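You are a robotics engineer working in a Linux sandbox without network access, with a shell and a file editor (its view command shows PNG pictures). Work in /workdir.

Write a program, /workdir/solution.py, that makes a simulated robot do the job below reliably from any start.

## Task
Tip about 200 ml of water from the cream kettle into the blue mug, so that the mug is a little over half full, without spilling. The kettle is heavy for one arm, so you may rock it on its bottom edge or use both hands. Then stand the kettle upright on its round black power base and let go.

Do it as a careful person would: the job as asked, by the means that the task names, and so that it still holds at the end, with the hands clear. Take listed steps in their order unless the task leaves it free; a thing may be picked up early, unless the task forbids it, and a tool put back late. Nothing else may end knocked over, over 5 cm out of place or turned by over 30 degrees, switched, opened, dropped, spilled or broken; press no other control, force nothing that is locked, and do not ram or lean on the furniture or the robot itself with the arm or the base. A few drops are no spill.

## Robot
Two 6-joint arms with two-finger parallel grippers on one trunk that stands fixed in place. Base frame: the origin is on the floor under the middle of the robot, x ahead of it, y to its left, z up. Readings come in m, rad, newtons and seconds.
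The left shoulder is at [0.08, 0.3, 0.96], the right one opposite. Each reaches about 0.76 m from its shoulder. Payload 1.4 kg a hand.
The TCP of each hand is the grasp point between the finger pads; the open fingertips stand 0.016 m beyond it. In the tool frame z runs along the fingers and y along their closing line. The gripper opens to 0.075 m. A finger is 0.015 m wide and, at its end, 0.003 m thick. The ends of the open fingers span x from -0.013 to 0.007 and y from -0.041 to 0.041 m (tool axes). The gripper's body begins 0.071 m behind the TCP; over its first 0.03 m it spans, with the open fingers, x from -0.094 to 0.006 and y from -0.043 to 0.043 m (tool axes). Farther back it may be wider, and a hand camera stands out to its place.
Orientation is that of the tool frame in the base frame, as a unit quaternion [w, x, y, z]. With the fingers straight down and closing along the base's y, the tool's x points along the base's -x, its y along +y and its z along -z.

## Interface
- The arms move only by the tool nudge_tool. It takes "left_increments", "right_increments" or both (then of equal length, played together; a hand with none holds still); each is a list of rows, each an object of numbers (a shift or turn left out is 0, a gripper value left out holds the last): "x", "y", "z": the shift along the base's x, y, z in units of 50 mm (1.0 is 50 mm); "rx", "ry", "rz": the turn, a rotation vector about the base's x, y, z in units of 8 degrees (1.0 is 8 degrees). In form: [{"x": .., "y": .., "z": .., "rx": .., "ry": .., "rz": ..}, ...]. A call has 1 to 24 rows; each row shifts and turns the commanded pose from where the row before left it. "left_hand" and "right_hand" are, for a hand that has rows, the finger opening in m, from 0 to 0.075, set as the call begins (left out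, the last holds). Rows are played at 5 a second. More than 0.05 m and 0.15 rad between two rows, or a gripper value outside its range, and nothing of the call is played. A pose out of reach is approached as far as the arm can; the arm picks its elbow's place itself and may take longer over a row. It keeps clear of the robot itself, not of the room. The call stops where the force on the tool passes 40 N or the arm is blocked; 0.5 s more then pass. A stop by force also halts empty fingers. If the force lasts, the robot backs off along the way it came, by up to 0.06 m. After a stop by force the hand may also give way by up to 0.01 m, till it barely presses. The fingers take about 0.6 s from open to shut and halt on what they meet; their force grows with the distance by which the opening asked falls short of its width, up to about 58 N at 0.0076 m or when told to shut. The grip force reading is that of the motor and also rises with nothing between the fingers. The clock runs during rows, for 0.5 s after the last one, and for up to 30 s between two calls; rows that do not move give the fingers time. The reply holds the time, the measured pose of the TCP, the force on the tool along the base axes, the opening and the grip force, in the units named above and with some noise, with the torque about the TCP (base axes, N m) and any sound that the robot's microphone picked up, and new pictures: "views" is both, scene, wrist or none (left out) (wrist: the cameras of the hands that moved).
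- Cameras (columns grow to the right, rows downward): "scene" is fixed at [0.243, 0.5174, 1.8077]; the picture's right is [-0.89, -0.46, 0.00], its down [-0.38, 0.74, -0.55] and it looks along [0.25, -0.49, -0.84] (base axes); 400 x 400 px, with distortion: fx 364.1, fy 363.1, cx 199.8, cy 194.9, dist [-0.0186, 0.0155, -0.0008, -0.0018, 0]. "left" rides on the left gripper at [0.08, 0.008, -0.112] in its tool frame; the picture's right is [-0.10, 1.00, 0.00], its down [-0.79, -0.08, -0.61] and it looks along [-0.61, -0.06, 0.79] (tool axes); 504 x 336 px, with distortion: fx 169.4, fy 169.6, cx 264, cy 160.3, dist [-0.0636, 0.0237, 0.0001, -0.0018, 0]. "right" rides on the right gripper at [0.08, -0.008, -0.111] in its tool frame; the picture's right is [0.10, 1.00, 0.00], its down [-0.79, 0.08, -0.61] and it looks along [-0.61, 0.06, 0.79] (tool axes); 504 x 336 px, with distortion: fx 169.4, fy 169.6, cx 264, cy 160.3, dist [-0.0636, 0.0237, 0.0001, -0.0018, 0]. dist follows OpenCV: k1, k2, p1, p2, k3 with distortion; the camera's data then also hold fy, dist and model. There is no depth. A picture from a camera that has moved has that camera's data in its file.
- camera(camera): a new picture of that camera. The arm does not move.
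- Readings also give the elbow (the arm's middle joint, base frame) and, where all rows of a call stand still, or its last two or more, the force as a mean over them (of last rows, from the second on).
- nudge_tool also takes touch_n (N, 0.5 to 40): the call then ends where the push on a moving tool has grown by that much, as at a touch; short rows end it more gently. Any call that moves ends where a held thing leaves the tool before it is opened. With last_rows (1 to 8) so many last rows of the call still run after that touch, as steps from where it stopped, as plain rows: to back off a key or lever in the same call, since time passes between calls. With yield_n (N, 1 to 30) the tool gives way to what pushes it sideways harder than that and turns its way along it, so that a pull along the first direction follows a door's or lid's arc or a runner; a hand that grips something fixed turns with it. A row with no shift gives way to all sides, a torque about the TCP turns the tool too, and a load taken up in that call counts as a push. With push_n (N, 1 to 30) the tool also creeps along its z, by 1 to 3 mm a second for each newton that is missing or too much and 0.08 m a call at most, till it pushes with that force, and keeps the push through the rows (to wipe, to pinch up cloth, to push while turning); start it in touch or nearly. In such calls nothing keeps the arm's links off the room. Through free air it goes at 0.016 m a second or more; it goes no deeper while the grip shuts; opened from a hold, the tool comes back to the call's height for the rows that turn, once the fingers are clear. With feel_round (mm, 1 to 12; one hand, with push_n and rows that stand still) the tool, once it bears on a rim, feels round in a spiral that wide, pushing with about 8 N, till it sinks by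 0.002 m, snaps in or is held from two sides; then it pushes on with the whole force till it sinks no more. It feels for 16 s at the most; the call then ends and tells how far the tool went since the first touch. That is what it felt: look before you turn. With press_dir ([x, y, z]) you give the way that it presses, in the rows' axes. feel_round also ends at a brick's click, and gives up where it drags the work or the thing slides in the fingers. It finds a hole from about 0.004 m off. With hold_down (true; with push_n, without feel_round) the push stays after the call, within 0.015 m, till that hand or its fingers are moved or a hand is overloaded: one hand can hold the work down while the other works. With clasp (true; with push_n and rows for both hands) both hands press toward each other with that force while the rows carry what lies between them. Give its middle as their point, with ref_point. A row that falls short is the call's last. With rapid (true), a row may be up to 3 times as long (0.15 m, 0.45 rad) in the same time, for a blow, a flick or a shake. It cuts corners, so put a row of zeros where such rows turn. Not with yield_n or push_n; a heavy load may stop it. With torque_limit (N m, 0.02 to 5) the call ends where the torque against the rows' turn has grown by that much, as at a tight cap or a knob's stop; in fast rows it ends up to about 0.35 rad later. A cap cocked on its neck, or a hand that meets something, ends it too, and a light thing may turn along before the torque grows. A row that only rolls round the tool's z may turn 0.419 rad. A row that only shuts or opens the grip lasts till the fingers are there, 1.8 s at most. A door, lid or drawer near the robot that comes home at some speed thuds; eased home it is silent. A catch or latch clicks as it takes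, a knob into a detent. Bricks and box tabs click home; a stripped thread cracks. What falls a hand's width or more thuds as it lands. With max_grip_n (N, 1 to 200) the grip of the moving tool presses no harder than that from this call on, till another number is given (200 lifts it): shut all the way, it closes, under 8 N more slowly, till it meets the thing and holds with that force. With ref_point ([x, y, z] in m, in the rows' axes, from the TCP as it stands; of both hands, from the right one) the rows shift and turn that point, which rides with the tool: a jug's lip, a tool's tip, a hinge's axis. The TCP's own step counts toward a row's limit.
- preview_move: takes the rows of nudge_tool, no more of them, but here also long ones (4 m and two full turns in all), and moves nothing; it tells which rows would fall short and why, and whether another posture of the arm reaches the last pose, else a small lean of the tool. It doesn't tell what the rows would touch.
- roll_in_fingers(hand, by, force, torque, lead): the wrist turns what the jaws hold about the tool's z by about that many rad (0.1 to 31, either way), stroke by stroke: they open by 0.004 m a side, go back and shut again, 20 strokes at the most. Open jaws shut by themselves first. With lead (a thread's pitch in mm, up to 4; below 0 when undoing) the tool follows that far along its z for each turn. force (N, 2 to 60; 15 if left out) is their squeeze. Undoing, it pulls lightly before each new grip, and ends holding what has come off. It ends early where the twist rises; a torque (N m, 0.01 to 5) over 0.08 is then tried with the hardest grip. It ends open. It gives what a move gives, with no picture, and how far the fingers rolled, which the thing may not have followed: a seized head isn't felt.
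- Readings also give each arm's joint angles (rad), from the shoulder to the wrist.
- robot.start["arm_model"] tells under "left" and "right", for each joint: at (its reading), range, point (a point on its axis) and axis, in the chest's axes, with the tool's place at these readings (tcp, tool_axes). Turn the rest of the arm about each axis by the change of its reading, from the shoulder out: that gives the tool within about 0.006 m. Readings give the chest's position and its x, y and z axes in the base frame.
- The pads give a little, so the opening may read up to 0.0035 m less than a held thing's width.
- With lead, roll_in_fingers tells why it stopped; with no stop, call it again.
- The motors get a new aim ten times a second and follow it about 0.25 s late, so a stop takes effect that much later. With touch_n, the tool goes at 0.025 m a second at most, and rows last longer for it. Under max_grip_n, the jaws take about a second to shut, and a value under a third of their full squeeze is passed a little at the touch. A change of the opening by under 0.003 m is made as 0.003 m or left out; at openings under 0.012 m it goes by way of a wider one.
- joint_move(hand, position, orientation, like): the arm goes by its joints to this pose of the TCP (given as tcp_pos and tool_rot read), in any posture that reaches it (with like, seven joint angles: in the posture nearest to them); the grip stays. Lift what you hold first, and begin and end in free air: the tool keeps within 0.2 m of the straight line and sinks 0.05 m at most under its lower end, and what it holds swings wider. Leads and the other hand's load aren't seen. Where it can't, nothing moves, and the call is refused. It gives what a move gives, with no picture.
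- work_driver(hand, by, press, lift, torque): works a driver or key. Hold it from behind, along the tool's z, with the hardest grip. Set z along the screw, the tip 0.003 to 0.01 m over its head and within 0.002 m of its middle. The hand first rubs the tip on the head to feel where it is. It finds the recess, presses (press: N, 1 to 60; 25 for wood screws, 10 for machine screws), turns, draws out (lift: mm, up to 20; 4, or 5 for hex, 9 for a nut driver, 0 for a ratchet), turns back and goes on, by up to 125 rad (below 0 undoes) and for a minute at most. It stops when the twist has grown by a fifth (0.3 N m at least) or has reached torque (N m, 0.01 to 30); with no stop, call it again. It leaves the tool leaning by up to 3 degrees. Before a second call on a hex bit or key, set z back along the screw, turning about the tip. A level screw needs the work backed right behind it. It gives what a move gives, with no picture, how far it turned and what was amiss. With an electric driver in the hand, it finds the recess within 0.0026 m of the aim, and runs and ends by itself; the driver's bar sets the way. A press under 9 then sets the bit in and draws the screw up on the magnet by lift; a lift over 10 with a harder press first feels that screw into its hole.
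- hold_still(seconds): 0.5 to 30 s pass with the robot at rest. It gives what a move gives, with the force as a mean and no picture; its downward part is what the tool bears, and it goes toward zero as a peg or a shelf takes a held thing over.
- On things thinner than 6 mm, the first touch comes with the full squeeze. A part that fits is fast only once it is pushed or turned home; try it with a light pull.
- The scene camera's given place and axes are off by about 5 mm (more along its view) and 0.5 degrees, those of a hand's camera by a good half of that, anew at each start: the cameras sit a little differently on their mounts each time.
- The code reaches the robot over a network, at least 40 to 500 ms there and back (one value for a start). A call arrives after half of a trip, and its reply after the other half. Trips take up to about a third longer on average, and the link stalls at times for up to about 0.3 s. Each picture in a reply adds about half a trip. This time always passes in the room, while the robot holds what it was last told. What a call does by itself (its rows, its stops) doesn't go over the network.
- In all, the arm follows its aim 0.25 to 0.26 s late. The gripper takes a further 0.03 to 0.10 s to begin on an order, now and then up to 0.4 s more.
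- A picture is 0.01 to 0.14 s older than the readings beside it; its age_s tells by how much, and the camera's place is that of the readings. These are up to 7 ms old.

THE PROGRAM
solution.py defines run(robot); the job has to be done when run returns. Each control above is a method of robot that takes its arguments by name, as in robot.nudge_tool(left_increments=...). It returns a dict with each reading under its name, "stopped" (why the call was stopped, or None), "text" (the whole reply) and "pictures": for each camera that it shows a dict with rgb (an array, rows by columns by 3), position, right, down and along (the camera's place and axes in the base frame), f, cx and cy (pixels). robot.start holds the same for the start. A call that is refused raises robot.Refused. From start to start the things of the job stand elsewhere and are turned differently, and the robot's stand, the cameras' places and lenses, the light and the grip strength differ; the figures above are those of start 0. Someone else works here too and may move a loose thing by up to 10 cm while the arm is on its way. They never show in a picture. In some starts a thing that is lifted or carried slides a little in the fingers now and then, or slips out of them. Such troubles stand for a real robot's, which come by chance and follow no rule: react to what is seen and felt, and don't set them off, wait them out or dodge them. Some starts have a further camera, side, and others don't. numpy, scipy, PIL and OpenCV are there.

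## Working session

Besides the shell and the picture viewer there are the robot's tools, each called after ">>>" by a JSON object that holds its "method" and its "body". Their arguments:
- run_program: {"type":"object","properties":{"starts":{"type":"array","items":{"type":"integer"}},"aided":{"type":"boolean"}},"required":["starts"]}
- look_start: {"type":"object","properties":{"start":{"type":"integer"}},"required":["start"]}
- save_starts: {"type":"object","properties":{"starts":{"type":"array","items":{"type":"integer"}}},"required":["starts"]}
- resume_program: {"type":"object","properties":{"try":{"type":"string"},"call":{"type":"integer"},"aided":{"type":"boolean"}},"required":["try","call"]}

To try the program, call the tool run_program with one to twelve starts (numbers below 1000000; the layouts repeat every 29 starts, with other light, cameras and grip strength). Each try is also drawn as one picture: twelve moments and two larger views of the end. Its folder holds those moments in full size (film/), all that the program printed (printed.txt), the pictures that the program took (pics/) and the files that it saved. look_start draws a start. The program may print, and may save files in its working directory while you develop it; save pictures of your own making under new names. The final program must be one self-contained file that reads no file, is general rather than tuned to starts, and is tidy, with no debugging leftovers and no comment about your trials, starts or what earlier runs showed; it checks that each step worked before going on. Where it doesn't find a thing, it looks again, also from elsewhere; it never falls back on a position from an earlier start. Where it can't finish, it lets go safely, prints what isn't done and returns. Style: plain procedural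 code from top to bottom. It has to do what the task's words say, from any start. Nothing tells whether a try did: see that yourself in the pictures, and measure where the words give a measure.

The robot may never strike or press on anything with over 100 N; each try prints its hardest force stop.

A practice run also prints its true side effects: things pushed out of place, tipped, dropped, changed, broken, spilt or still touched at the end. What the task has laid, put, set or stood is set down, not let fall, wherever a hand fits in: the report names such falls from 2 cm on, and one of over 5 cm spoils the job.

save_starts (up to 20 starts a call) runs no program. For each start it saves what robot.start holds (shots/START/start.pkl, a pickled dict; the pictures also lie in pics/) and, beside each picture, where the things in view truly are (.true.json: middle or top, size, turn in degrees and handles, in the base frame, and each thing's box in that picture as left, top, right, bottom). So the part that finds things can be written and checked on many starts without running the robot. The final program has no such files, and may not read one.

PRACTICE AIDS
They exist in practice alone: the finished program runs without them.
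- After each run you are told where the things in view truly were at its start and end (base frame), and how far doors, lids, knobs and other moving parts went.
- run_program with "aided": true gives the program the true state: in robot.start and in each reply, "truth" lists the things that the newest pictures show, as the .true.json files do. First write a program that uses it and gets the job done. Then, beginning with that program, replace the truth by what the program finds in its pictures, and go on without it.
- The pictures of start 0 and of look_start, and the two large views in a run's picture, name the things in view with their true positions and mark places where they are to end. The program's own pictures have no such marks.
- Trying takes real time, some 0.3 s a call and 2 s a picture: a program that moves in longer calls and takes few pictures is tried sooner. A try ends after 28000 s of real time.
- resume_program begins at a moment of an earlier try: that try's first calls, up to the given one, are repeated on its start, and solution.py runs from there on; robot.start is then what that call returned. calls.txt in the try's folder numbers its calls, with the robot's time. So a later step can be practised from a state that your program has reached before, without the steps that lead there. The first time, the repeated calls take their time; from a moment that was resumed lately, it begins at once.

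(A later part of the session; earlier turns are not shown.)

```bash
cd /workdir; cat src/60_pour.py src/70_run.py src/dbg.py
```

```text
# The water's height above the bench at which to stop for 200 ml, what a degree more of tilt adds to it, and its weight per m.
FULL_LEVEL, LEVEL_PER_DEGREE, WEIGHT_PER_LEVEL = 0.057, 0.0065, 34.0
HEIGHTS = np.arange(0.01, 0.09, 0.0005)


def plan_pour(side, mug):
    state["mug"], state["spout"] = mug, pouring_way(side, mug)
    state["watch"] = watching_pose(OTHER[side], mug, state["spout"])


def sight_mug(robot, side):
    """Takes the free hand to where it can watch the pour and finds the mug anew. False if it isn't there."""
    move(robot, side, *state["watch"], opening=0.0)
    settle(robot, side, 0.005)
    pictures = [look(robot, camera) for camera in state["fixed"] + [side]]
    values = fit(pictures, standing_mug, state["mug"], [0.008, 0.008, 0.1], 16 if joint_error(side).any() else 44, 8)
    if values is None or flat(values - state["mug"]) > 0.025:
        return False
    state["mug"] = values
    return True


def prepare_pour(robot, side):
    """With both hands free: finds the mug, plans the pour, and lets the watching hand learn its place beside the mug."""
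    watcher, found = OTHER[side], False
    park(robot, side)
    for _ in range(3):
        mug = find_anywhere(robot, standing_mug, mug_likeness)
        if mug is not None:
            plan_pour(side, mug)
            found = sight_mug(robot, watcher) and sight_mug(robot, watcher)
        park(robot, watcher)
        if found:
            break
    return found


def inner_wall(picture):
    """The mug's far inner wall unrolled, as the log of its colours, a row for each height; NaN where it is hidden."""
    camera, foot = true_camera(picture, state["errors"]), np.r_[state["mug"][:2], BENCH]
    eye = camera["position"] - foot
    points = ring(0.035, 0, 90)[25:66] @ about("z", bearing(-eye)).T + HEIGHTS[:, None, None] * UP
    at_rim = points + (eye - points) * (MUG_HEIGHT - points[..., 2:]) / (eye[2] - points[..., 2:])
    colours = sample(cv2.GaussianBlur(picture["rgb"].astype(np.float32), (0, 0), 0.6), project(camera, foot + points))
    return np.where(np.linalg.norm(at_rim[..., :2], axis=2, keepdims=True) < 0.033, np.log(colours + 10), np.nan)


def water_level(picture, low, high):
    """The height between low and high at which the inner wall's look changes in a step; None if there is none."""
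    wall = inner_wall(picture)
    steps = wall[:-10] - wall[10:]
    clear = np.isfinite(steps[..., 0]).sum(1) > 12
    heights, profile = HEIGHTS[5:-5][clear], np.nanmedian(steps[clear], axis=1)
    profile -= median_filter(profile, (61, 1), mode="reflect")
    strength = np.hypot(profile.mean(1), 1.5 * (profile[:, 2] - profile[:, 0])) * (low < heights) * (heights < high)
    return heights[np.argmax(strength)] if strength.max(initial=0) > 0.04 else None


def next_tilt(tilt):
    """The step in tilt: long while nothing can run out, shorter as the mug fills."""
    if tilt < 58 * DEG:
        return 5 * DEG
    return 2 * DEG if not state["level"] else np.clip(0.6 * (FULL_LEVEL - state["level"]) / LEVEL_PER_DEGREE, 0.5, 1.3) * DEG


def pour(robot, side):
    """Tips the kettle step by step with its lip over the mug, till the water is high enough or something is amiss."""
    watcher, tilt, higher, step, running = OTHER[side], 50 * DEG, 0.025, 0.0, False
    offset, bias = np.zeros(6), np.zeros(6)
    for _ in range(45):
        wanted = pouring_values(state["mug"], state["spout"], tilt, higher)
        if tilt > 86 * DEG or not swing_kettle(robot, side, wanted + offset):
            break
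        picture = look(robot, watcher)
        mug = fit([picture], standing_mug, state["mug"], [0.003, 0.003, 0.05], 4, 1, learn=False)
        if mug is None:
            break
        state["mug"], before = mug, state["level"]
        expected = before + running * LEVEL_PER_DEGREE * step / DEG
        level = water_level(picture, before - 0.003, max(expected, 0.03) + 0.014) if tilt > 55 * DEG else None
        state["level"] = expected if level is None else level
        running = running or state["level"] > before + 0.003
        DEBUG_POUR(robot, side, picture, tilt, level, bias)
        if state["level"] > FULL_LEVEL:
            break
        held = lip_values(*held_kettle(side))
        pictures = [picture] + [look(robot, camera) for camera in state["fixed"][::-1]]
        seen = fit(pictures, tipped_kettle, held + bias, np.repeat([0.01, 3 * DEG], 3), 12, 3, learn=False)
        if seen is not None:
            bias = seen - held
        miss, dry = wanted - held - bias, tilt < 62 * DEG
        if dry or np.linalg.norm(miss[:3]) > 0.006:
            offset += 0.6 * miss * [1, 1, 1, 0, dry, dry]
        higher, step = 0.0, next_tilt(tilt) * (flat(miss) < 0.01 or tilt < 55 * DEG)
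        tilt += step
    state["weight"] = WEIGHT - WEIGHT_PER_LEVEL * state["level"]
    swing_kettle(robot, side, pouring_values(state["mug"], state["spout"], min(tilt, 60 * DEG)) + offset)


def waiting_values():
    return pouring_values(state["mug"], state["spout"], 45 * DEG, 0.06)


def follow_mug(robot, side):
    """With the kettle in hand: looks for the mug from where the watching hand is, then with that hand and the kettle out of the way."""
    mug = search(look(robot, OTHER[side]), standing_mug, mug_likeness, near=state["mug"])
    park(robot, OTHER[side])
    for aside in (waiting_values(), lip_values(*flight(side, over_base(side, 0.0))[-1])):
        if mug is None and swing_kettle(robot, side, aside):
            mug = find(robot, standing_mug, mug_likeness)[0]
    if mug is not None:
        plan_pour(side, mug)
    return mug is not None


def fill_mug(robot, side):
    """Carries the kettle to the mug and pours, following the mug if it has been moved."""
    for _ in range(4):
        if not swing_kettle(robot, side, waiting_values()):
            break
        see_grasp(robot, side)
        if sight_mug(robot, OTHER[side]):
            pour(robot, side)
            swing_kettle(robot, side, waiting_values())
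        if state["level"] > FULL_LEVEL - 0.004 or not follow_mug(robot, side):
            break
    park(robot, OTHER[side])


def get_ready(robot):
    """Sets up what is known at the start, folds both arms away and finds the kettle."""
    state.clear()
    state.update(reply=robot.start, fixed=[camera for camera in ("scene", "side") if camera == "scene" or camera in robot.start["pictures"]],
                 errors=np.zeros(48), doubt=np.diag(np.r_[HAND_DOUBT, HAND_DOUBT, FIXED_DOUBT, FIXED_DOUBT] ** 2),
                 grasp=(BAR, HAND_ON_BAR), weight=WEIGHT, level=0.0)
    for side in SHOULDER:
        state[side] = {"way": np.zeros(6)}
        restart_from_here(side, told=measured(side))
    for side in SHOULDER:
        park(robot, side)
        see_fingers(robot, side)
    state["kettle"] = find_anywhere(robot, standing_kettle, kettle_likeness, (0.003, 0.003))
    return state["kettle"] is not None


def run(robot):
    if not get_ready(robot):
        print("Not done: the kettle wasn't found, so nothing was poured.")
        return
    side = min(SHOULDER, key=lambda side: flat(kettle_pose()[0] - SHOULDER[side]))
    filled, seated = False, True
    for _ in range(4):
        if not turn_kettle(robot, side):
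            break
        if not filled and not (prepare_pour(robot, side) and face_kettle(robot, side)):
            break
        if not take_handle(robot, side):
            continue
        if not filled and lift_kettle(robot, side):
            fill_mug(robot, side)
            land_kettle(robot, side)
        if holds_handle(side):
            seat_kettle(robot, side)
        let_go(robot, side, 0.05)
        leave_handle(robot, side)
        park(robot, side)
        filled, seated = state["level"] > FULL_LEVEL - 0.004, kettle_seated(robot)
        if filled and seated:
            print(f"Done: the water stands {state['level'] * 1000:.0f} mm high in the mug, and the kettle is on its base.")
            return
    park(robot, side)
    if not filled:
        print("Not done: the mug hasn't got its 200 ml of water.")
    if not seated:
        print("Not done: the kettle wasn't seen to stand squarely on its base.")


import pickle
np.set_printoptions(precision=3, suppress=True, linewidth=170)
LOG = []; FITS = []; TRUTH = []
def fmt(v, n=1): return '[' + ' '.join(f'{x:.{n}f}' for x in v) + ']'
def truth():
    T = {}
    for t in TRUTH:
        if t['name'] == 'mug' and t['centre'][0] > 0.72: continue
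        T[t['name']] = t
    return T
def true_kettle():
    k = truth()['kettle']; a = k['yaw'] * DEG
    return np.r_[k['centre'][:2], 0.876] - 0.0315 * unit(a), a
def true_pose():
    T = truth(); A, B = [], []
    for n, key, p in (('kettle', 'centre', (-0.0315, 0, 0.098)), ('kettle', 'handles', (-0.1255, 0, 0.113)), ('kettle lid', 'pivot', (-0.0617, 0, 0.199)),
                      ('kettle lid', 'centre', (-0.0037, -0.0005, 0.199)), ('kettle switch', 'pivot', (-0.036, 0.0625, 0.022)), ('kettle switch', 'centre', (-0.0555, 0.0963, 0.022))):
        if n in T and (key == 'pivot' or abs(T[n].get('now', 0)) < 0.5): A.append(p); B.append(np.reshape(T[n][key], -1))
    if len(A) < 2: return None
    if len(A) == 2:
        k = T['kettle']; K = kettle_axes((k['yaw'] + 180) * DEG, k['tilt'] * DEG); return B[0] - K @ A[0], K
    A, B = np.array(A), np.array(B); K = Rotation.align_vectors(B - B.mean(0), A - A.mean(0))[0].as_matrix()
    return B.mean(0) - K @ A.mean(0), K
def angles(K):
    y = K[:, 1]; sp = bearing(y) - np.pi / 2; M = about('z', -sp) @ K
    return np.array([wrap(sp), np.arctan2(M[0, 2], M[0, 0]), np.arcsin(y[2])]) / DEG
def true_mug():
    k = truth()['mug']; a = k['yaw'] * DEG
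    return np.r_[k['centre'][:2], 0.86] - 0.019 * unit(a), a
def DEBUG_FIT(pictures, model, values, prior, found, in_sight):
    n = 48; d = values - prior
    s = f"  fit{len(FITS)} {model.__name__[:9]} " + ' '.join(f"{p['camera'][:2]}{fmt(values[CAMERAS[p['camera']][:6]] / DEG) if p['camera'] in SHOULDER else ''}q{found[k]:.2f}/{in_sight[k]:.2f}" for k, p in enumerate(pictures))
    s += f" d{fmt(d[n:] * 1000, 0)}"
    if model is standing_kettle and 'kettle' in truth(): c, a = true_kettle(); s += f" err{fmt((values[n:n+2] - c[:2]) * 1000, 0)}{wrap(values[n+2] - a - np.pi) / DEG:.0f}"
    if VERBOSE: print(s)
    else: say(s)
    FITS.append(1)
    if len(POUR) > 2 and model in (standing_mug, tipped_kettle) and len(FITS) % 5 and found[-1] > 0.6: return
    for k, p in enumerate(pictures):
        px, _, kinds, _ = outline_in(p, model, values); z = 2 if p['f'] < 250 else 3
        im = p['rgb'][..., ::-1].copy(); im[p['layers'][..., 2] < 0.5, 2] = 110; im = cv2.resize(im, None, fx=z, fy=z, interpolation=cv2.INTER_CUBIC); u = (px + 0.5) * z - 0.5
        for x, kk in zip(u, kinds): cv2.circle(im, tuple(np.round(x * 16).astype(int).tolist()), 16, [(0, 255, 0), (0, 255, 255), (0, 0, 255)][int(kk)], -1, cv2.LINE_AA, 4)
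        lo = np.clip(u.min(0) - 50, 0, [im.shape[1] - 50, im.shape[0] - 50]).astype(int); hi = np.maximum(u.max(0) + 50, lo + 50).astype(int)
        cv2.imwrite(f"fit{len(FITS)-1:02d}_{p['camera']}.jpg", im[lo[1]:hi[1], lo[0]:hi[0]])
VERBOSE = False
def DEBUG_SAY(robot, side, tag=''):
    r = state["reply"]; p, R = actual(side); w = sent(side); T = truth()
    s = f"{tag} #{robot.n} t{r['clock']:.0f} e{fmt((p-w[0])*1000,0)} r{fmt(turn_of(R@w[1].T)/DEG,0)} w{grip_width(side)*1000:.1f} lag{np.linalg.norm(state[side]['told'][0] - measured(side)[0]) * 1000:.0f}"
    s += f" F{fmt(r[side + '_force'], 0)}"
    k = T.get('kettle')
    if k: s += f" K{fmt(true_kettle()[0][:2],3)} y{k['yaw']:.0f} t{k['tilt']}"
    k = T.get('kettle base')
    if k: s += f" B{fmt(k['centre'][:2],3)} y{k['yaw']:.0f}"
    for n in ('kettle lid', 'kettle switch'):
        if n in T and abs(T[n]['now']) > 0.5: s += f" {n[7:]}{T[n]['now']}"
    say(s)
def fv(v): return fmt(v[:3] * 1000, 0) + fmt(wrap(v[3:]) / DEG)
def TELL(robot, side, tag=''):
    if TRUTH: robot.camera(camera='scene')
    DEBUG_SAY(robot, side, tag); tp = true_pose() if TRUTH else None
    if tp: h = held_kettle(side); say('    true', fmt(angles(tp[1])), 'true-held', fv(lip_values(*tp) - lip_values(*h)), 'toe', fmt((tp[0] + tp[1] @ TOE - h[0] - h[1] @ TOE) * 1000, 0), 'toe on base', fmt((tp[0] + tp[1] @ TOE - np.r_[truth().get('kettle base', {'centre': state['kettle']})['centre'][:2], FOOT]) @ about('z', angles(tp[1])[0] * DEG) * 1000, 0))
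STATES = {}
RESUMED = None
class Spy:
    def __init__(self, robot):
        self.robot, self.start, self.Refused, self.n = robot, robot.start, robot.Refused, RESUMED[0] if RESUMED else 0
    def __getattr__(self, name):
        def call(*a, **k):
            r = getattr(self.robot, name)(*a, **k); self.n += 1
            if 'truth' in r: TRUTH[:] = r['truth']
            STATES[self.n] = pickle.dumps({k: v for k, v in state.items() if k not in ('reply', 'pictures')} | {'reply': {k: v for k, v in (r if 'clock' in r and 'left_tcp_pos' in r else state['reply']).items() if k != 'pictures'}})
            pickle.dump(STATES, open('states.pkl', 'wb'))
            return r
        return call
def begin(robot):
    state["reply"] = robot.start; TRUTH[:] = robot.start.get('truth', [])
    if RESUMED: state.update(pickle.loads(RESUMED[1]))
    return Spy(robot)
POUR = []
def DEBUG_POUR(robot, side, picture, tilt, level, bias):
    held = lip_values(*held_kettle(side)); tp = true_pose() if TRUTH else None
    POUR.append(({k: v for k, v in picture.items() if k != 'layers'}, state['mug'], state['errors'], held + bias, tilt, level)); pickle.dump(POUR, open('pour.pkl', 'wb'))
    s = f"pour #{robot.n} t{tilt / DEG:.1f} seen{(held + bias)[4] / DEG:.1f} lip{fmt((held + bias - np.r_[state['mug'][:2], BENCH, 0, 0, 0])[:3] @ about('z', state['spout']) * 1000, 0)} lev{-1 if level is None else level * 1000:.1f} w{grip_width(side) * 1000:.1f}"
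    if tp and 'mug' in truth(): s += f" true{fmt((lip_values(*tp)[:3] - true_mug()[0]) @ about('z', state['spout']) * 1000, 0)}"
    say(s)
def say(*a): print(*a, file=open('log.txt', 'a'))
main = run
def run(robot): main(begin(robot))
```

>>> {"method": "run_program", "body": {"starts": [10,2,0,17], "aided": true}}

```text
start 10: the program ran to its end; ended at 329 s after 183 calls; force stops 0; side effects: none; picture: runs/059_start10/film.png
truly, at the start (base frame, m): kettle middle [0.76, -0.013, 0.974], turned -90.0 degrees; mug middle [0.448, 0.079, 0.907], turned -61.0 degrees; kettle base middle [0.76, 0.018, 0.871], turned -90.0 degrees; bench tuner power key middle [0.564, -0.296, 0.882], slid to -0.0 (shut 0.0, open 0.002); bench tuner middle [0.56, -0.25, 0.87], turned -90.0 degrees; ukulele g string middle [0.428, -0.328, 0.929], slid to -0.0 (shut 0.0, open 0.003); ukulele c string middle [0.417, -0.328, 0.929], slid to -0.0 (shut 0.0, open 0.003); ukulele e string middle [0.405, -0.327, 0.929], slid to -0.0 (shut 0.0, open 0.003); ukulele a string middle [0.394, -0.327, 0.929], slid to -0.0 (shut 0.0, open 0.003); ukulele middle [0.41, -0.341, 0.894], turned 178.0 degrees; metronome tempo knob middle [0.622, -0.26, 0.896], turned to 135.0 degrees (shut 0.0, open 270.0); metronome run knob middle [0.622, -0.2, 0.896], turned to 0.0 degrees (shut 0.0, open 90.0); metronome rod middle [0.641, -0.23, 0.99], turned to -0.0 degrees (shut -30.0, open 30.0); metronome middle [0.678, -0.23, 0.965], turned -90.0 degrees; parts scale tare key middle [0.64, -0.455, 0.884], slid to -0.0 (shut 0.0, open 0.002); foam windscreen middle [0.54, -0.53, 0.889]
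truly, at the end (base frame, m): kettle middle [0.736, 0.003, 0.974], turned -141.0 degrees; mug middle [0.448, 0.079, 0.907], turned -61.0 degrees; kettle base middle [0.76, 0.018, 0.871], turned -90.0 degrees; ukulele a string middle [0.394, -0.327, 0.929], slid to -0.0 (shut 0.0, open 0.003); ukulele a peg middle [0.362, -0.527, 0.898], turned to 0.0 degrees (shut -180.0, open 180.0); ukulele e string middle [0.405, -0.327, 0.929], slid to -0.0 (shut 0.0, open 0.003); ukulele c string middle [0.417, -0.328, 0.929], slid to -0.0 (shut 0.0, open 0.003); ukulele e peg middle [0.36, -0.563, 0.898], turned to 0.0 degrees (shut -180.0, open 180.0); ukulele g string middle [0.428, -0.328, 0.929], slid to -0.0 (shut 0.0, open 0.003); ukulele middle [0.41, -0.341, 0.894], turned 178.0 degrees; foam windscreen middle [0.54, -0.53, 0.889]; hand microphone middle [0.39, -0.729, 0.884], turned 95.0 degrees; bench tuner power key middle [0.564, -0.296, 0.882], slid to -0.0 (shut 0.0, open 0.002); hand microphone middle [0.49, -0.719, 0.884], turned 88.0 degrees; bench tuner middle [0.56, -0.25, 0.87], turned -90.0 degrees; parts scale tare key middle [0.64, -0.455, 0.884], slid to -0.0 (shut 0.0, open 0.002)
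truly, parts that move: bench tuner power key slides from 0 (shut) to 2 (open) mm: -0 at the start, -0 to -0 on the way, -0 at the end; ukulele g string slides from 0 (shut) to 3 (open) mm: -0 at the start, -0 to -0 on the way, -0 at the end; ukulele c string slides from 0 (shut) to 3 (open) mm: -0 at the start, -0 to -0 on the way, -0 at the end; ukulele e string slides from 0 (shut) to 3 (open) mm: -0 at the start, -0 to -0 on the way, -0 at the end; ukulele a string slides from 0 (shut) to 3 (open) mm: -0 at the start, -0 to -0 on the way, -0 at the end; metronome tempo knob turns from 0 (shut) to 270 (open) degrees: 135 at the start, 135 to 135 on the way, 135 at the end; metronome run knob turns from 0 (shut) to 90 (open) degrees: 0 at the start, 0 to 0 on the way, 0 at the end; metronome rod turns from -30 (shut) to 30 (open) degrees: -0 at the start, -1.5 to -0 on the way, -1.5 at the end
Done: the water stands 58 mm high in the mug, and the kettle is on its base.

start 2: the program ran to its end; ended at 534 s after 290 calls; force stops 0; side effects: none; picture: runs/059_start2/film.png
truly, at the start (base frame, m): kettle middle [0.794, 0.068, 0.974], turned -45.0 degrees; mug middle [0.451, -0.103, 0.907], turned 45.0 degrees; kettle base middle [0.772, 0.091, 0.871], turned -45.0 degrees; ukulele middle [0.779, -0.41, 0.894], turned -137.0 degrees; cleaning sponge middle [0.587, -0.007, 0.875]; plug middle [0.511, 0.61, 0.886], turned -45.0 degrees; tap head middle [0.585, 0.514, 1.009], turned to 0.0 degrees (shut 0.0, open 85.0); ukulele a string middle [0.757, -0.412, 0.929], slid to -0.0 (shut 0.0, open 0.003); ukulele e string middle [0.765, -0.404, 0.929], slid to -0.0 (shut 0.0, open 0.003); ukulele c string middle [0.774, -0.397, 0.929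], slid to -0.0 (shut 0.0, open 0.003); ukulele g string middle [0.782, -0.389, 0.929], slid to -0.0 (shut 0.0, open 0.003); picks drawer middle [0.748, -0.242, 0.66], slid to 0.0 (shut 0.0, open 0.35); bench tuner middle [0.82, -0.24, 0.87], turned -45.0 degrees; kettle switch middle [0.743, -0.017, 0.898], turned to 0.0 degrees (shut 0.0, open 14.0)
truly, at the end (base frame, m): kettle middle [0.76, 0.057, 0.974], turned -142.0 degrees; mug middle [0.451, -0.103, 0.907], turned 45.0 degrees; kettle base middle [0.782, 0.077, 0.871], turned -37.0 degrees; tap head middle [0.585, 0.514, 1.009], turned to 0.0 degrees (shut 0.0, open 85.0); plug middle [0.511, 0.61, 0.886], turned -45.0 degrees; room light switch rocker middle [0.414, 0.768, 1.243], turned to 7.0 degrees (shut -7.0, open 7.0)
truly, parts that move: tap head turns from 0 (shut) to 85 (open) degrees: 0 at the start, 0 to 0 on the way, 0 at the end; ukulele a string slides from 0 (shut) to 3 (open) mm: -0 at the start, -0 to -0 on the way, -0 at the end; ukulele e string slides from 0 (shut) to 3 (open) mm: -0 at the start, -0 to -0 on the way, -0 at the end; ukulele c string slides from 0 (shut) to 3 (open) mm: -0 at the start, -0 to -0 on the way, -0 at the end; ukulele g string slides from 0 (shut) to 3 (open) mm: -0 at the start, -0 to -0 on the way, -0 at the end; picks drawer slides from 0 (shut) to 350 (open) mm: 0 at the start, 0 to 0 on the way, 0 at the end; kettle switch turns from 0 (shut) to 14 (open) degrees: 0 at the start, 0 to 0 on the way, 0 at the end; room light switch rocker turns from -7 (shut) to 7 (open) degrees: 7 at the start, 7 to 7 on the way, 7 at the end
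The left arm was stopped: stopped in row 22 (left hand): the arm was blocked; the commanded pose is now the measured
The left arm was stopped: stopped in row 14 (left hand): the arm was blocked; the commanded pose is now the measured
The left arm was stopped: stopped in row 8 (left hand): the arm was blocked; the commanded pose is now the measured 
The left arm was stopped: stopped in row 14 (left hand): the arm was blocked; the commanded pose is now the measured
Done: the water stands 60 mm high in the mug, and the kettle is on its base.

start 0: the program ran to its end; ended at 273 s after 148 calls; force stops 0; side effects: none; picture: runs/059_start0/film.png
truly, at the start (base frame, m): kettle middle [0.794, 0.139, 0.974], turned -45.0 degrees; mug middle [0.434, -0.067, 0.907], turned -178.0 degrees; kettle base middle [0.772, 0.161, 0.871], turned -45.0 degrees; cleaning sponge middle [0.587, 0.064, 0.875]; ukulele middle [0.779, -0.339, 0.894], turned -137.0 degrees; tap head middle [0.585, 0.585, 1.009], turned to 0.0 degrees (shut 0.0, open 85.0); ukulele a string middle [0.757, -0.342, 0.929], slid to -0.0 (shut 0.0, open 0.003); ukulele e string middle [0.765, -0.334, 0.929], slid to -0.0 (shut 0.0, open 0.003); kettle switch middle [0.743, 0.054, 0.898], turned to 0.0 degrees (shut 0.0, open 14.0); picks drawer middle [0.748, -0.171, 0.66], slid to 0.0 (shut 0.0, open 0.35); kettle lid middle [0.775, 0.159, 1.075], turned to -0.0 degrees (shut 0.0, open 82.0); bench tuner middle [0.82, -0.17, 0.87], turned -45.0 degrees
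truly, at the end (base frame, m): kettle middle [0.753, 0.142, 0.974], turned -132.0 degrees; mug middle [0.434, -0.067, 0.907], turned -178.0 degrees; kettle base middle [0.772, 0.161, 0.871], turned -45.0 degrees; tap head middle [0.585, 0.585, 1.009], turned to 0.0 degrees (shut 0.0, open 85.0)
truly, parts that move: tap head turns from 0 (shut) to 85 (open) degrees: 0 at the start, 0 to 0 on the way, 0 at the end; ukulele a string slides from 0 (shut) to 3 (open) mm: -0 at the start, -0 to -0 on the way, -0 at the end; ukulele e string slides from 0 (shut) to 3 (open) mm: -0 at the start, -0 to -0 on the way, -0 at the end; kettle switch turns from 0 (shut) to 14 (open) degrees: 0 at the start, 0 to 0 on the way, 0 at the end; picks drawer slides from 0 (shut) to 350 (open) mm: 0 at the start, 0 to 0 on the way, 0 at the end; kettle lid turns from 0 (shut) to 82 (open) degrees: -0 at the start, -0 to 0.2 on the way, -0 at the end; metronome rod turns from -30 (shut) to 30 (open) degrees: -0 at the start, -0 to -0 on the way, -0 at the end; metronome run knob turns from 0 (shut) to 90 (open) degrees: 0 at the start, 0 to 0 on the way, 0 at the end
Done: the water stands 58 mm high in the mug, and the kettle is on its base.

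start 17: the program ran to its end; ended at 285 s after 180 calls; force stops 0; side effects: kettle tipped; spilled 498 ml or g; metronome was pushed out of place; kettle was dropped, not set down; something was spilt; picture: runs/059_start17/film.png
truly, at the start (base frame, m): kettle middle [0.76, -0.063, 0.974], turned -90.0 degrees; mug middle [0.447, -0.028, 0.907], turned 145.0 degrees; kettle base middle [0.76, -0.032, 0.871], turned -90.0 degrees; ukulele a string middle [0.394, -0.377, 0.929], slid to -0.0 (shut 0.0, open 0.003); ukulele e string middle [0.405, -0.377, 0.929], slid to -0.0 (shut 0.0, open 0.003); ukulele a peg middle [0.362, -0.577, 0.898], turned to 0.0 degrees (shut -180.0, open 180.0); ukulele c string middle [0.417, -0.378, 0.929], slid to -0.0 (shut 0.0, open 0.003); ukulele g string middle [0.428, -0.378, 0.929], slid to -0.0 (shut 0.0, open 0.003); ukulele e peg middle [0.36, -0.613, 0.898], turned to 0.0 degrees (shut -180.0, open 180.0); ukulele g peg middle [0.446, -0.58, 0.898], turned to -0.0 degrees (shut -180.0, open 180.0); ukulele c peg middle [0.445, -0.616, 0.898], turned to -0.0 degrees (shut -180.0, open 180.0); ukulele middle [0.41, -0.391, 0.894], turned 178.0 degrees; foam windscreen middle [0.54, -0.58, 0.889]; hand microphone middle [0.39, -0.779, 0.884], turned 95.0 degrees; bench tuner power key middle [0.564, -0.346, 0.882], slid to -0.0 (shut 0.0, open 0.002); bench tuner middle [0.56, -0.3, 0.87], turned -90.0 degrees
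truly, at the end (base frame, m): kettle middle [0.549, -0.331, 0.953], turned -81.0 degrees; mug middle [0.447, -0.028, 0.907], turned 145.0 degrees; kettle base middle [0.761, -0.032, 0.871], turned -89.0 degrees; ukulele a string middle [0.393, -0.377, 0.929], slid to -0.0 (shut 0.0, open 0.003); ukulele e string middle [0.405, -0.377, 0.929], slid to -0.0 (shut 0.0, open 0.003); ukulele c string middle [0.416, -0.377, 0.929], slid to -0.0 (shut 0.0, open 0.003); ukulele g string middle [0.428, -0.378, 0.929], slid to -0.0 (shut 0.0, open 0.003); ukulele a peg middle [0.362, -0.577, 0.898], turned to -0.0 degrees (shut -180.0, open 180.0); kettle switch middle [0.534, -0.437, 1.017], turned to -0.0 degrees (shut 0.0, open 14.0); ukulele e peg middle [0.361, -0.613, 0.898], turned to -0.0 degrees (shut -180.0, open 180.0); ukulele g peg middle [0.447, -0.58, 0.898], turned to 0.0 degrees (shut -180.0, open 180.0); ukulele c peg middle [0.445, -0.616, 0.898], turned to 0.0 degrees (shut -180.0, open 180.0); ukulele middle [0.41, -0.39, 0.894], turned 178.0 degrees; foam windscreen middle [0.54, -0.58, 0.889]; hand microphone middle [0.39, -0.779, 0.884], turned 95.0 degrees; bench tuner middle [0.56, -0.293, 0.87], turned -96.0 degrees
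truly, parts that move: ukulele a string slides from 0 (shut) to 3 (open) mm: -0 at the start, -0 to -0 on the way, -0 at the end; ukulele e string slides from 0 (shut) to 3 (open) mm: -0 at the start, -0 to -0 on the way, -0 at the end; ukulele a peg turns from -180 (shut) to 180 (open) degrees: 0 at the start, 0 to 0 on the way, -0 at the end; ukulele c string slides from 0 (shut) to 3 (open) mm: -0 at the start, -0 to -0 on the way, -0 at the end; ukulele g string slides from 0 (shut) to 3 (open) mm: -0 at the start, -0 to -0 on the way, -0 at the end; ukulele e peg turns from -180 (shut) to 180 (open) degrees: 0 at the start, 0 to 0 on the way, -0 at the end; ukulele g peg turns from -180 (shut) to 180 (open) degrees: -0 at the start, -0 to -0 on the way, 0 at the end; ukulele c peg turns from -180 (shut) to 180 (open) degrees: -0 at the start, -0 to -0 on the way, 0 at the end
The right arm was stopped: stopped in row 6 (right hand): the held thing left the tool; the commanded pose is now the
Not done: the kettle wasn't seen to stand squarely on its base.
```

```bash
cd /workdir; cut -c1-230 runs/059_start10/log.txt
```

```text
  fit0 fingers le[0.0 0.0 0.0 0.0 0.0 0.0]q0.92/1.00 d[]
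  fit1 fingers ri[0.0 0.0 0.0 0.0 0.0 0.0]q0.86/1.00 d[]
  fit2 standing_ scq0.84/1.00 le[-0.1 0.2 -0.2 -1.1 1.9 0.8]q0.87/0.85 d[-3 2 -8 -0 -0] err[6 -4]-1
  fit3 standing_ scq0.81/0.76 le[-0.8 0.3 -0.3 -1.0 2.6 0.4]q0.71/0.69 d[-0 1 -7 -0 -0] err[6 -3]-1
knob spare 10 turn -16 #19 t42 e[2 4 1] r[0 -1 1] w23.0 lag8 F[-2 1 0] K[0.760 0.018] y-90 t0 B[0.760 0.018] y-90
turned #20 t45 e[0 -1 1] r[0 -1 -0] w23.0 lag9 F[-8 2 -0] K[0.759 0.013] y-106 t0 B[0.760 0.018] y-90
  fit4 standing_ scq0.84/1.00 le[-0.8 0.3 -0.5 -0.8 2.9 0.2]q0.84/0.85 d[-1 -1 -4 0 1] err[5 -3]-0
  fit5 standing_ scq0.83/0.76 le[-1.0 0.4 -0.6 -0.7 3.1 0.1]q0.71/0.67 d[-1 -0 -2 0 1] err[5 -3]0
knob spare 6 turn -16 #37 t83 e[2 3 1] r[0 -1 1] w23.0 lag7 F[2 -0 2] K[0.759 0.013] y-107 t0 B[0.760 0.018] y-90
turned #38 t86 e[0 0 1] r[-0 -1 0] w23.0 lag10 F[-7 2 0] K[0.759 0.012] y-123 t0 B[0.760 0.018] y-90
  fit6 standing_ scq0.79/1.00 le[-1.0 0.4 -0.7 -0.6 3.1 0.0]q0.88/0.84 d[0 -0 -7 0 1] err[5 -3]-0
  fit7 standing_ scq0.77/0.80 le[-1.1 0.5 -0.7 -0.6 3.2 0.0]q0.75/0.65 d[1 -0 -7 0 1] err[5 -3]-0
knob spare 2 turn -16 #55 t127 e[2 2 3] r[-0 -1 0] w23.0 lag8 F[4 -4 2] K[0.759 0.012] y-123 t0 B[0.760 0.018] y-90
turned #56 t129 e[0 1 3] r[-0 -1 1] w23.0 lag11 F[1 -2 1] K[0.756 0.014] y-138 t0 B[0.760 0.018] y-90
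  fit8 standing_ scq0.74/1.00 le[-1.1 0.5 -0.8 -0.6 3.3 -0.0]q0.86/0.86 d[0 -0 -4 1 1] err[6 -3]-1
  fit9 standing_ scq0.77/1.00 siq0.90/1.00 ri[-1.0 0.3 -0.3 -0.2 -1.6 0.2]q0.65/0.93 d[-2 0 22]
  fit10 standing_ scq0.77/1.00 siq0.90/1.00 ri[-1.0 0.3 -0.3 0.0 -1.6 0.3]q0.71/1.00 d[0 0 -5]
  fit11 standing_ scq0.74/1.00 le[-1.1 0.3 -0.8 -0.3 3.3 -0.1]q0.87/0.86 d[-0 -0 -5 1 1] err[5 -3]-1
  fit12 standing_ scq0.73/0.87 le[-1.0 0.4 -0.7 -0.4 3.4 -0.0]q0.81/0.71 d[0 -0 -2 1 1] err[5 -3]-0
handle #88 t204 e[1 1 -0] r[-2 2 1] w23.7 lag6 F[-6 3 1] K[0.758 0.012] y-139 t1 B[0.760 0.018] y-90
  fit13 kettle_in le[-1.0 0.4 -0.7 -0.4 3.4 -0.0]q0.72/0.33 d[-1 -0 -1 11 -16 -9]
walked #92 t212 e[12 9 -8] r[1 -3 3] w23.2 lag72 F[7 -1 -8] K[0.691 0.011] y-164 t18 B[0.760 0.018] y-90
    true [15.4 18.7 1.3] true-held [-3 -1 -2][-0.3 -0.3 0.9] toe [-2 3 -2] toe on base [-26 14 -3]
lifted #94 t218 e[-2 -0 3] r[0 -1 -0] w23.0 lag79 F[1 -1 -15] K[0.448 0.079] y-176 t36 B[0.760 0.018] y-90
    true [1.2 35.6 4.6] true-held [-7 -4 -8][-1.9 1.5 4.6] toe [-11 12 -4] toe on base [-307 78 212]
  fit14 kettle_in le[-1.0 0.4 -0.7 -0.4 3.4 -0.0]q0.50/0.33 d[1 1 0 42 3 -4]
  fit15 standing_ scq0.23/1.00 siq0.92/1.00 ri[-1.1 0.5 -0.5 0.1 -1.7 0.2]q0.65/1.00 d[-0 -0 3]
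  fit16 standing_ siq0.92/1.00 ri[-1.0 0.5 -0.4 0.1 -1.7 0.2]q0.66/1.00 d[-0 -0 4]
  fit17 standing_ ri[-1.0 0.5 -0.4 0.1 -1.7 0.2]q0.62/1.00 d[-0 0 -4]
pour #104 t50.0 seen48.6 lip[-12 -0 244] lev-1.0 w23.0 true[-17 -4 238]
  fit18 tipped_ke ri[-1.0 0.5 -0.4 0.1 -1.7 0.2]q0.31/0.36 siq0.70/0.45 scq0.82/0.83 d[-3 -3 -5 -25 -14 46]
  fit19 tipped_ke siq0.74/0.45 scq0.82/0.83 d[-3 -3 -6 -28 -6 46]
  fit20 standing_ ri[-1.0 0.5 -0.4 0.1 -1.7 0.2]q0.60/1.00 d[-0 0 -3]
pour #108 t55.0 seen54.6 lip[-11 -2 195] lev-1.0 w23.0 true[-11 -3 196]
  fit21 tipped_ke ri[-1.0 0.5 -0.4 0.1 -1.7 0.2]q0.17/0.40 siq0.68/0.49 scq0.82/0.84 d[1 1 2 2 -1 -10]
  fit22 tipped_ke siq0.68/0.51 scq0.83/0.85 d[1 1 1 -1 2 -8]
  fit23 standing_ ri[-1.0 0.5 -0.4 0.1 -1.7 0.2]q0.59/1.00 d[0 -0 0]
pour #112 t60.0 seen59.9 lip[-13 -2 186] lev-1.0 w23.0 true[-15 -3 186]
  fit24 tipped_ke ri[-1.0 0.5 -0.4 0.1 -1.7 0.2]q0.16/0.41 siq0.66/0.52 scq0.85/0.86 d[0 -0 -0 -1 -0 -6]
  fit25 tipped_ke siq0.66/0.52 scq0.85/0.86 d[0 -0 -0 -1 -1 -5]
  fit26 standing_ ri[-1.0 0.5 -0.4 0.1 -1.7 0.2]q0.58/1.00 d[0 -0 1]
pour #116 t62.0 seen62.2 lip[-14 -1 179] lev-1.0 w23.0 true[-15 -2 181]
  fit27 tipped_ke ri[-1.0 0.5 -0.4 0.1 -1.7 0.2]q0.15/0.42 siq0.66/0.53 scq0.85/0.86 d[0 -0 1 -1 -2 -3]
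  fit28 tipped_ke siq0.67/0.53 scq0.84/0.86 d[1 -0 1 -0 -3 -3]
  fit29 standing_ ri[-1.0 0.5 -0.4 0.1 -1.7 0.2]q0.58/1.00 d[0 -0 -3]
pour #120 t64.0 seen64.3 lip[-15 -1 172] lev-1.0 w23.0 true[-15 -2 172]
  fit30 tipped_ke ri[-1.0 0.5 -0.4 0.1 -1.7 0.2]q0.14/0.45 siq0.67/0.55 scq0.84/0.86 d[0 0 0 -1 -0 -1]
  fit31 tipped_ke siq0.66/0.55 scq0.84/0.86 d[0 1 0 1 -2 -1]
  fit32 standing_ ri[-1.0 0.5 -0.4 0.1 -1.7 0.2]q0.59/1.00 d[-0 0 -1]
pour #124 t66.0 seen65.6 lip[-12 0 170] lev-1.0 w23.0 true[-14 -1 169]
  fit33 tipped_ke ri[-1.0 0.5 -0.4 0.1 -1.7 0.2]q0.14/0.45 siq0.67/0.55 scq0.86/0.86 d[0 -0 1 -2 -5 -2]
  fit34 tipped_ke siq0.67/0.55 scq0.86/0.86 d[0 -1 0 -2 -3 -2]
  fit35 standing_ ri[-1.0 0.5 -0.4 0.1 -1.7 0.2]q0.64/1.00 d[-0 -0 7]
pour #128 t68.0 seen67.7 lip[-13 -1 163] lev-1.0 w23.0 true[-14 -1 162]
  fit36 tipped_ke ri[-1.0 0.5 -0.4 0.1 -1.7 0.2]q0.16/0.48 siq0.63/0.58 scq0.87/0.86 d[-0 -1 -2 -4 8 -3]
  fit37 tipped_ke siq0.65/0.56 scq0.87/0.86 d[0 0 -0 -0 0 0]
  fit38 standing_ ri[-1.0 0.5 -0.4 0.1 -1.7 0.2]q0.63/1.00 d[-0 0 -4]
pour #132 t70.0 seen69.2 lip[-11 -0 158] lev-1.0 w23.0 true[-13 -1 158]
  fit39 tipped_ke ri[-1.0 0.5 -0.4 0.1 -1.7 0.2]q0.13/0.52 siq0.65/0.59 scq0.90/0.86 d[-0 -1 -1 -4 7 -7]
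  fit40 tipped_ke siq0.65/0.58 scq0.89/0.86 d[-0 -0 0 -0 1 -5]
  fit41 standing_ ri[-1.0 0.5 -0.4 0.1 -1.7 0.2]q0.62/1.00 d[0 -0 2]
pour #136 t72.0 seen71.8 lip[-13 -1 150] lev12.5 w23.0 true[-14 -1 150]
  fit42 tipped_ke ri[-1.0 0.5 -0.4 0.1 -1.7 0.2]q0.13/0.51 siq0.63/0.60 scq0.88/0.88 d[0 -0 0 -3 -2 -1]
  fit43 tipped_ke siq0.64/0.60 scq0.89/0.88 d[1 -0 -0 -3 -2 0]
  fit44 standing_ ri[-1.0 0.5 -0.4 0.1 -1.7 0.2]q0.61/1.00 d[0 -0 -0]
pour #140 t73.3 seen72.9 lip[-13 -2 146] lev12.5 w23.0 true[-15 -3 146]
  fit45 tipped_ke ri[-1.0 0.5 -0.4 0.1 -1.7 0.2]q0.18/0.51 siq0.66/0.61 scq0.86/0.86 d[0 0 0 4 -1 -4]
  fit46 tipped_ke siq0.66/0.61 scq0.86/0.86 d[0 0 0 4 -1 -3]
  fit47 standing_ ri[-1.0 0.5 -0.4 0.1 -1.7 0.2]q0.58/1.00 d[0 0 -1]
pour #144 t74.6 seen73.9 lip[-12 -1 143] lev18.5 w23.0 true[-14 -1 143]
  fit48 tipped_ke ri[-1.0 0.5 -0.4 0.1 -1.7 0.2]q0.20/0.50 siq0.67/0.62 scq0.84/0.86 d[-0 -0 1 -2 -1 0]
  fit49 tipped_ke siq0.69/0.62 scq0.84/0.86 d[-0 -0 0 -2 -1 1]
  fit50 standing_ ri[-1.0 0.5 -0.4 0.1 -1.7 0.2]q0.60/1.00 d[0 -0 2]
pour #148 t75.9 seen75.5 lip[-13 -0 139] lev28.0 w23.0 true[-15 -2 139]
  fit51 tipped_ke ri[-1.0 0.5 -0.4 0.1 -1.7 0.2]q0.20/0.49 siq0.66/0.61 scq0.86/0.84 d[0 0 0 0 -3 -4]
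  fit52 tipped_ke siq0.68/0.62 scq0.86/0.85 d[0 -0 -0 -1 -1 -3]
  fit53 standing_ ri[-1.0 0.5 -0.4 0.1 -1.7 0.2]q0.60/1.00 d[0 -0 -0]
pour #152 t77.2 seen76.3 lip[-13 -2 138] lev37.0 w23.0 true[-14 -3 139]
  fit54 tipped_ke ri[-1.0 0.5 -0.4 0.1 -1.7 0.2]q0.21/0.49 siq0.67/0.61 scq0.88/0.82 d[0 -0 1 1 -4 -5]
  fit55 tipped_ke siq0.67/0.62 scq0.88/0.82 d[0 -0 1 0 -3 -3]
  fit56 standing_ ri[-1.0 0.5 -0.4 0.1 -1.7 0.2]q0.58/1.00 d[1 -0 -3]
pour #156 t78.5 seen78.1 lip[-17 -2 125] lev46.5 w23.0 true[-18 -3 126]
  fit57 tipped_ke ri[-1.0 0.5 -0.4 0.1 -1.7 0.2]q0.18/0.48 siq0.66/0.66 scq0.89/0.81 d[-1 -1 -0 -1 4 -4]
  fit58 tipped_ke siq0.66/0.66 scq0.89/0.81 d[0 0 1 1 -2 -2]
  fit59 standing_ ri[-1.0 0.5 -0.4 0.1 -1.7 0.2]q0.60/1.00 d[-0 0 -1]
pour #160 t79.5 seen78.3 lip[-15 -3 126] lev57.5 w23.0 true[-17 -6 126]
  fit60 kettle_in le[-1.0 0.3 -0.7 -0.4 3.4 -0.0]q0.56/0.34 d[2 0 1 53 2 -3]
  fit61 bare_base scq0.78/1.00 d[0 0]
  fit62 bare_base scq0.74/1.00 d[0 0]
landed #170 t303 e[3 2 1] r[0 -1 1] w23.0 lag53 F[0 -1 -2] K[0.723 0.012] y-165 t22 B[0.760 0.018] y-90
    true [14.0 22.1 2.8] true-held [-8 0 -8][0.4 1.2 2.7] toe [-13 7 -6] toe on base [-2 9 -3]
  fit63 resting_k siq0.77/0.88 scq0.79/0.60 d[-4 1 41 -1 -7 -1 2]
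down (array([0.001, 0.004]), np.float64(0.007306977376391864)) #175 t312 e[4 4 2] r[-1 -1 1] w23.0 lag8 F[7 -2 0] K[0.760 0.024] y-141 t0 B[0.760 0.018] y-90
    true [38.5 -0.2 -0.1] true-held [-8 5 -2][1.9 -0.1 0.7] toe [-9 7 -2] toe on base [84 4 1]
  fit64 resting_k siq0.76/1.00 scq0.75/1.00 d[0 -0 -1 1 -6 -0 -0]
```

```bash
cd /workdir; grep -v "fit.*standing_\|fit.*tipped" runs/059_start17/log.txt | cut -c1-230
```

```text
  fit0 fingers le[0.0 0.0 0.0 0.0 0.0 0.0]q0.93/1.00 d[]
  fit1 fingers ri[0.0 0.0 0.0 0.0 0.0 0.0]q0.87/1.00 d[]
knob spare 6 turn -9 #16 t33 e[-2 3 3] r[1 -1 0] w23.0 lag9 F[-1 -1 0] K[0.760 -0.032] y-90 t0 B[0.760 -0.032] y-90
turned #17 t35 e[0 -1 3] r[0 -1 -0] w22.9 lag10 F[-7 -4 0] K[0.762 -0.036] y-99 t0 B[0.760 -0.032] y-90
handle #51 t102 e[-0 1 -3] r[-2 1 0] w23.3 lag4 F[-5 -1 0] K[0.763 -0.037] y-100 t0 B[0.760 -0.032] y-90
  fit9 kettle_in ri[0.3 0.1 0.2 -0.2 1.4 1.3]q0.76/0.33 d[-4 0 1 -11 -29 12]
walked #55 t110 e[1 16 -7] r[3 -2 3] w22.8 lag68 F[7 3 -6] K[0.718 -0.081] y-121 t19 B[0.761 -0.032] y-89
    true [58.7 18.8 0.9] true-held [3 -6 -5][-0.3 0.5 0.4] toe [1 -7 -5] toe on base [-21 13 -2]
lifted #57 t115 e[-9 -5 11] r[3 -3 -1] w22.7 lag68 F[5 2 -8] K[0.504 -0.245] y-166 t41 B[0.761 -0.032] y-89
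    true [10.2 41.0 3.8] true-held [45 -114 -43][-34.9 10.7 4.0] toe [-14 -58 -22] toe on base [-303 -157 207]
  fit10 kettle_in ri[0.3 0.1 0.2 -0.2 1.4 1.3]q0.39/0.33 d[-1 2 -1 14 39 30]
pour #66 t50.0 seen45.2 lip[-4 -5 253] lev-1.0 w22.7 true[-55 -113 224]
pour #70 t55.0 seen53.0 lip[-8 -2 206] lev-1.0 w22.7 true[-63 -111 185]
pour #74 t60.0 seen59.9 lip[-12 2 185] lev14.0 w22.7 true[-66 -106 172]
pour #78 t61.3 seen61.0 lip[-12 0 184] lev13.5 w22.7 true[-65 -108 173]
pour #82 t62.6 seen62.7 lip[-15 0 178] lev14.0 w22.7 true[-68 -107 168]
pour #86 t63.9 seen64.2 lip[-15 0 171] lev13.0 w22.7 true[-68 -107 162]
pour #90 t65.2 seen65.3 lip[-14 1 168] lev13.0 w22.7 true[-66 -106 160]
pour #94 t66.5 seen66.8 lip[-14 0 163] lev12.5 w22.7 true[-64 -103 156]
pour #98 t67.8 seen68.3 lip[-14 -0 157] lev14.0 w22.8 true[-58 -98 151]
pour #102 t69.1 seen69.7 lip[-15 -1 154] lev14.0 w22.8 true[-52 -93 150]
pour #106 t70.4 seen71.1 lip[-14 -1 150] lev-1.0 w22.8 true[-48 -88 146]
pour #110 t71.7 seen72.5 lip[-16 -2 144] lev-1.0 w22.8 true[-45 -83 141]
pour #114 t73.0 seen73.8 lip[-16 -2 141] lev-1.0 w22.8 true[-40 -77 139]
pour #118 t74.3 seen75.1 lip[-18 -3 138] lev-1.0 w22.9 true[-39 -74 136]
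pour #122 t75.1 seen76.0 lip[-17 -3 135] lev-1.0 w22.9 true[-38 -73 134]
pour #126 t75.6 seen76.0 lip[-16 -4 136] lev-1.0 w22.9 true[-35 -72 135]
pour #130 t76.1 seen76.8 lip[-16 -3 135] lev-1.0 w22.9 true[-35 -72 135]
  fit77 kettle_in ri[0.3 0.1 0.2 -0.1 1.4 1.3]q0.43/0.32 d[0 -2 1 9 -17 22]
  fit78 bare_base scq0.74/1.00 d[-0 0]
  fit79 bare_base scq0.77/1.00 d[-0 0]
landed #140 t194 e[0 0 0] r[0 0 0] w0.0 lag2 F[-1 0 -0] K[0.544 -0.300] y-81 t106 B[0.761 -0.032] y-89
    true [-140.1 -110.1 39.5] true-held [144 -156 -299][159.3 -135.6 44.2] toe [2 -161 -66] toe on base [408 5 184]
  fit80 resting_k siq0.30/1.00 scq0.30/1.00 d[-2 -9 21 -29 -23 -2 -1]
  fit81 resting_k scq0.32/1.00 d[-0 -10 -3 -11 5 -0 -2]
  fit82 resting_k scq0.31/1.00 siq0.28/1.00 d[-1 -10 33 -21 39 -2 -1]
  fit83 resting_k siq0.28/1.00 d[-0 0 17 1 12 -3 -1]
```

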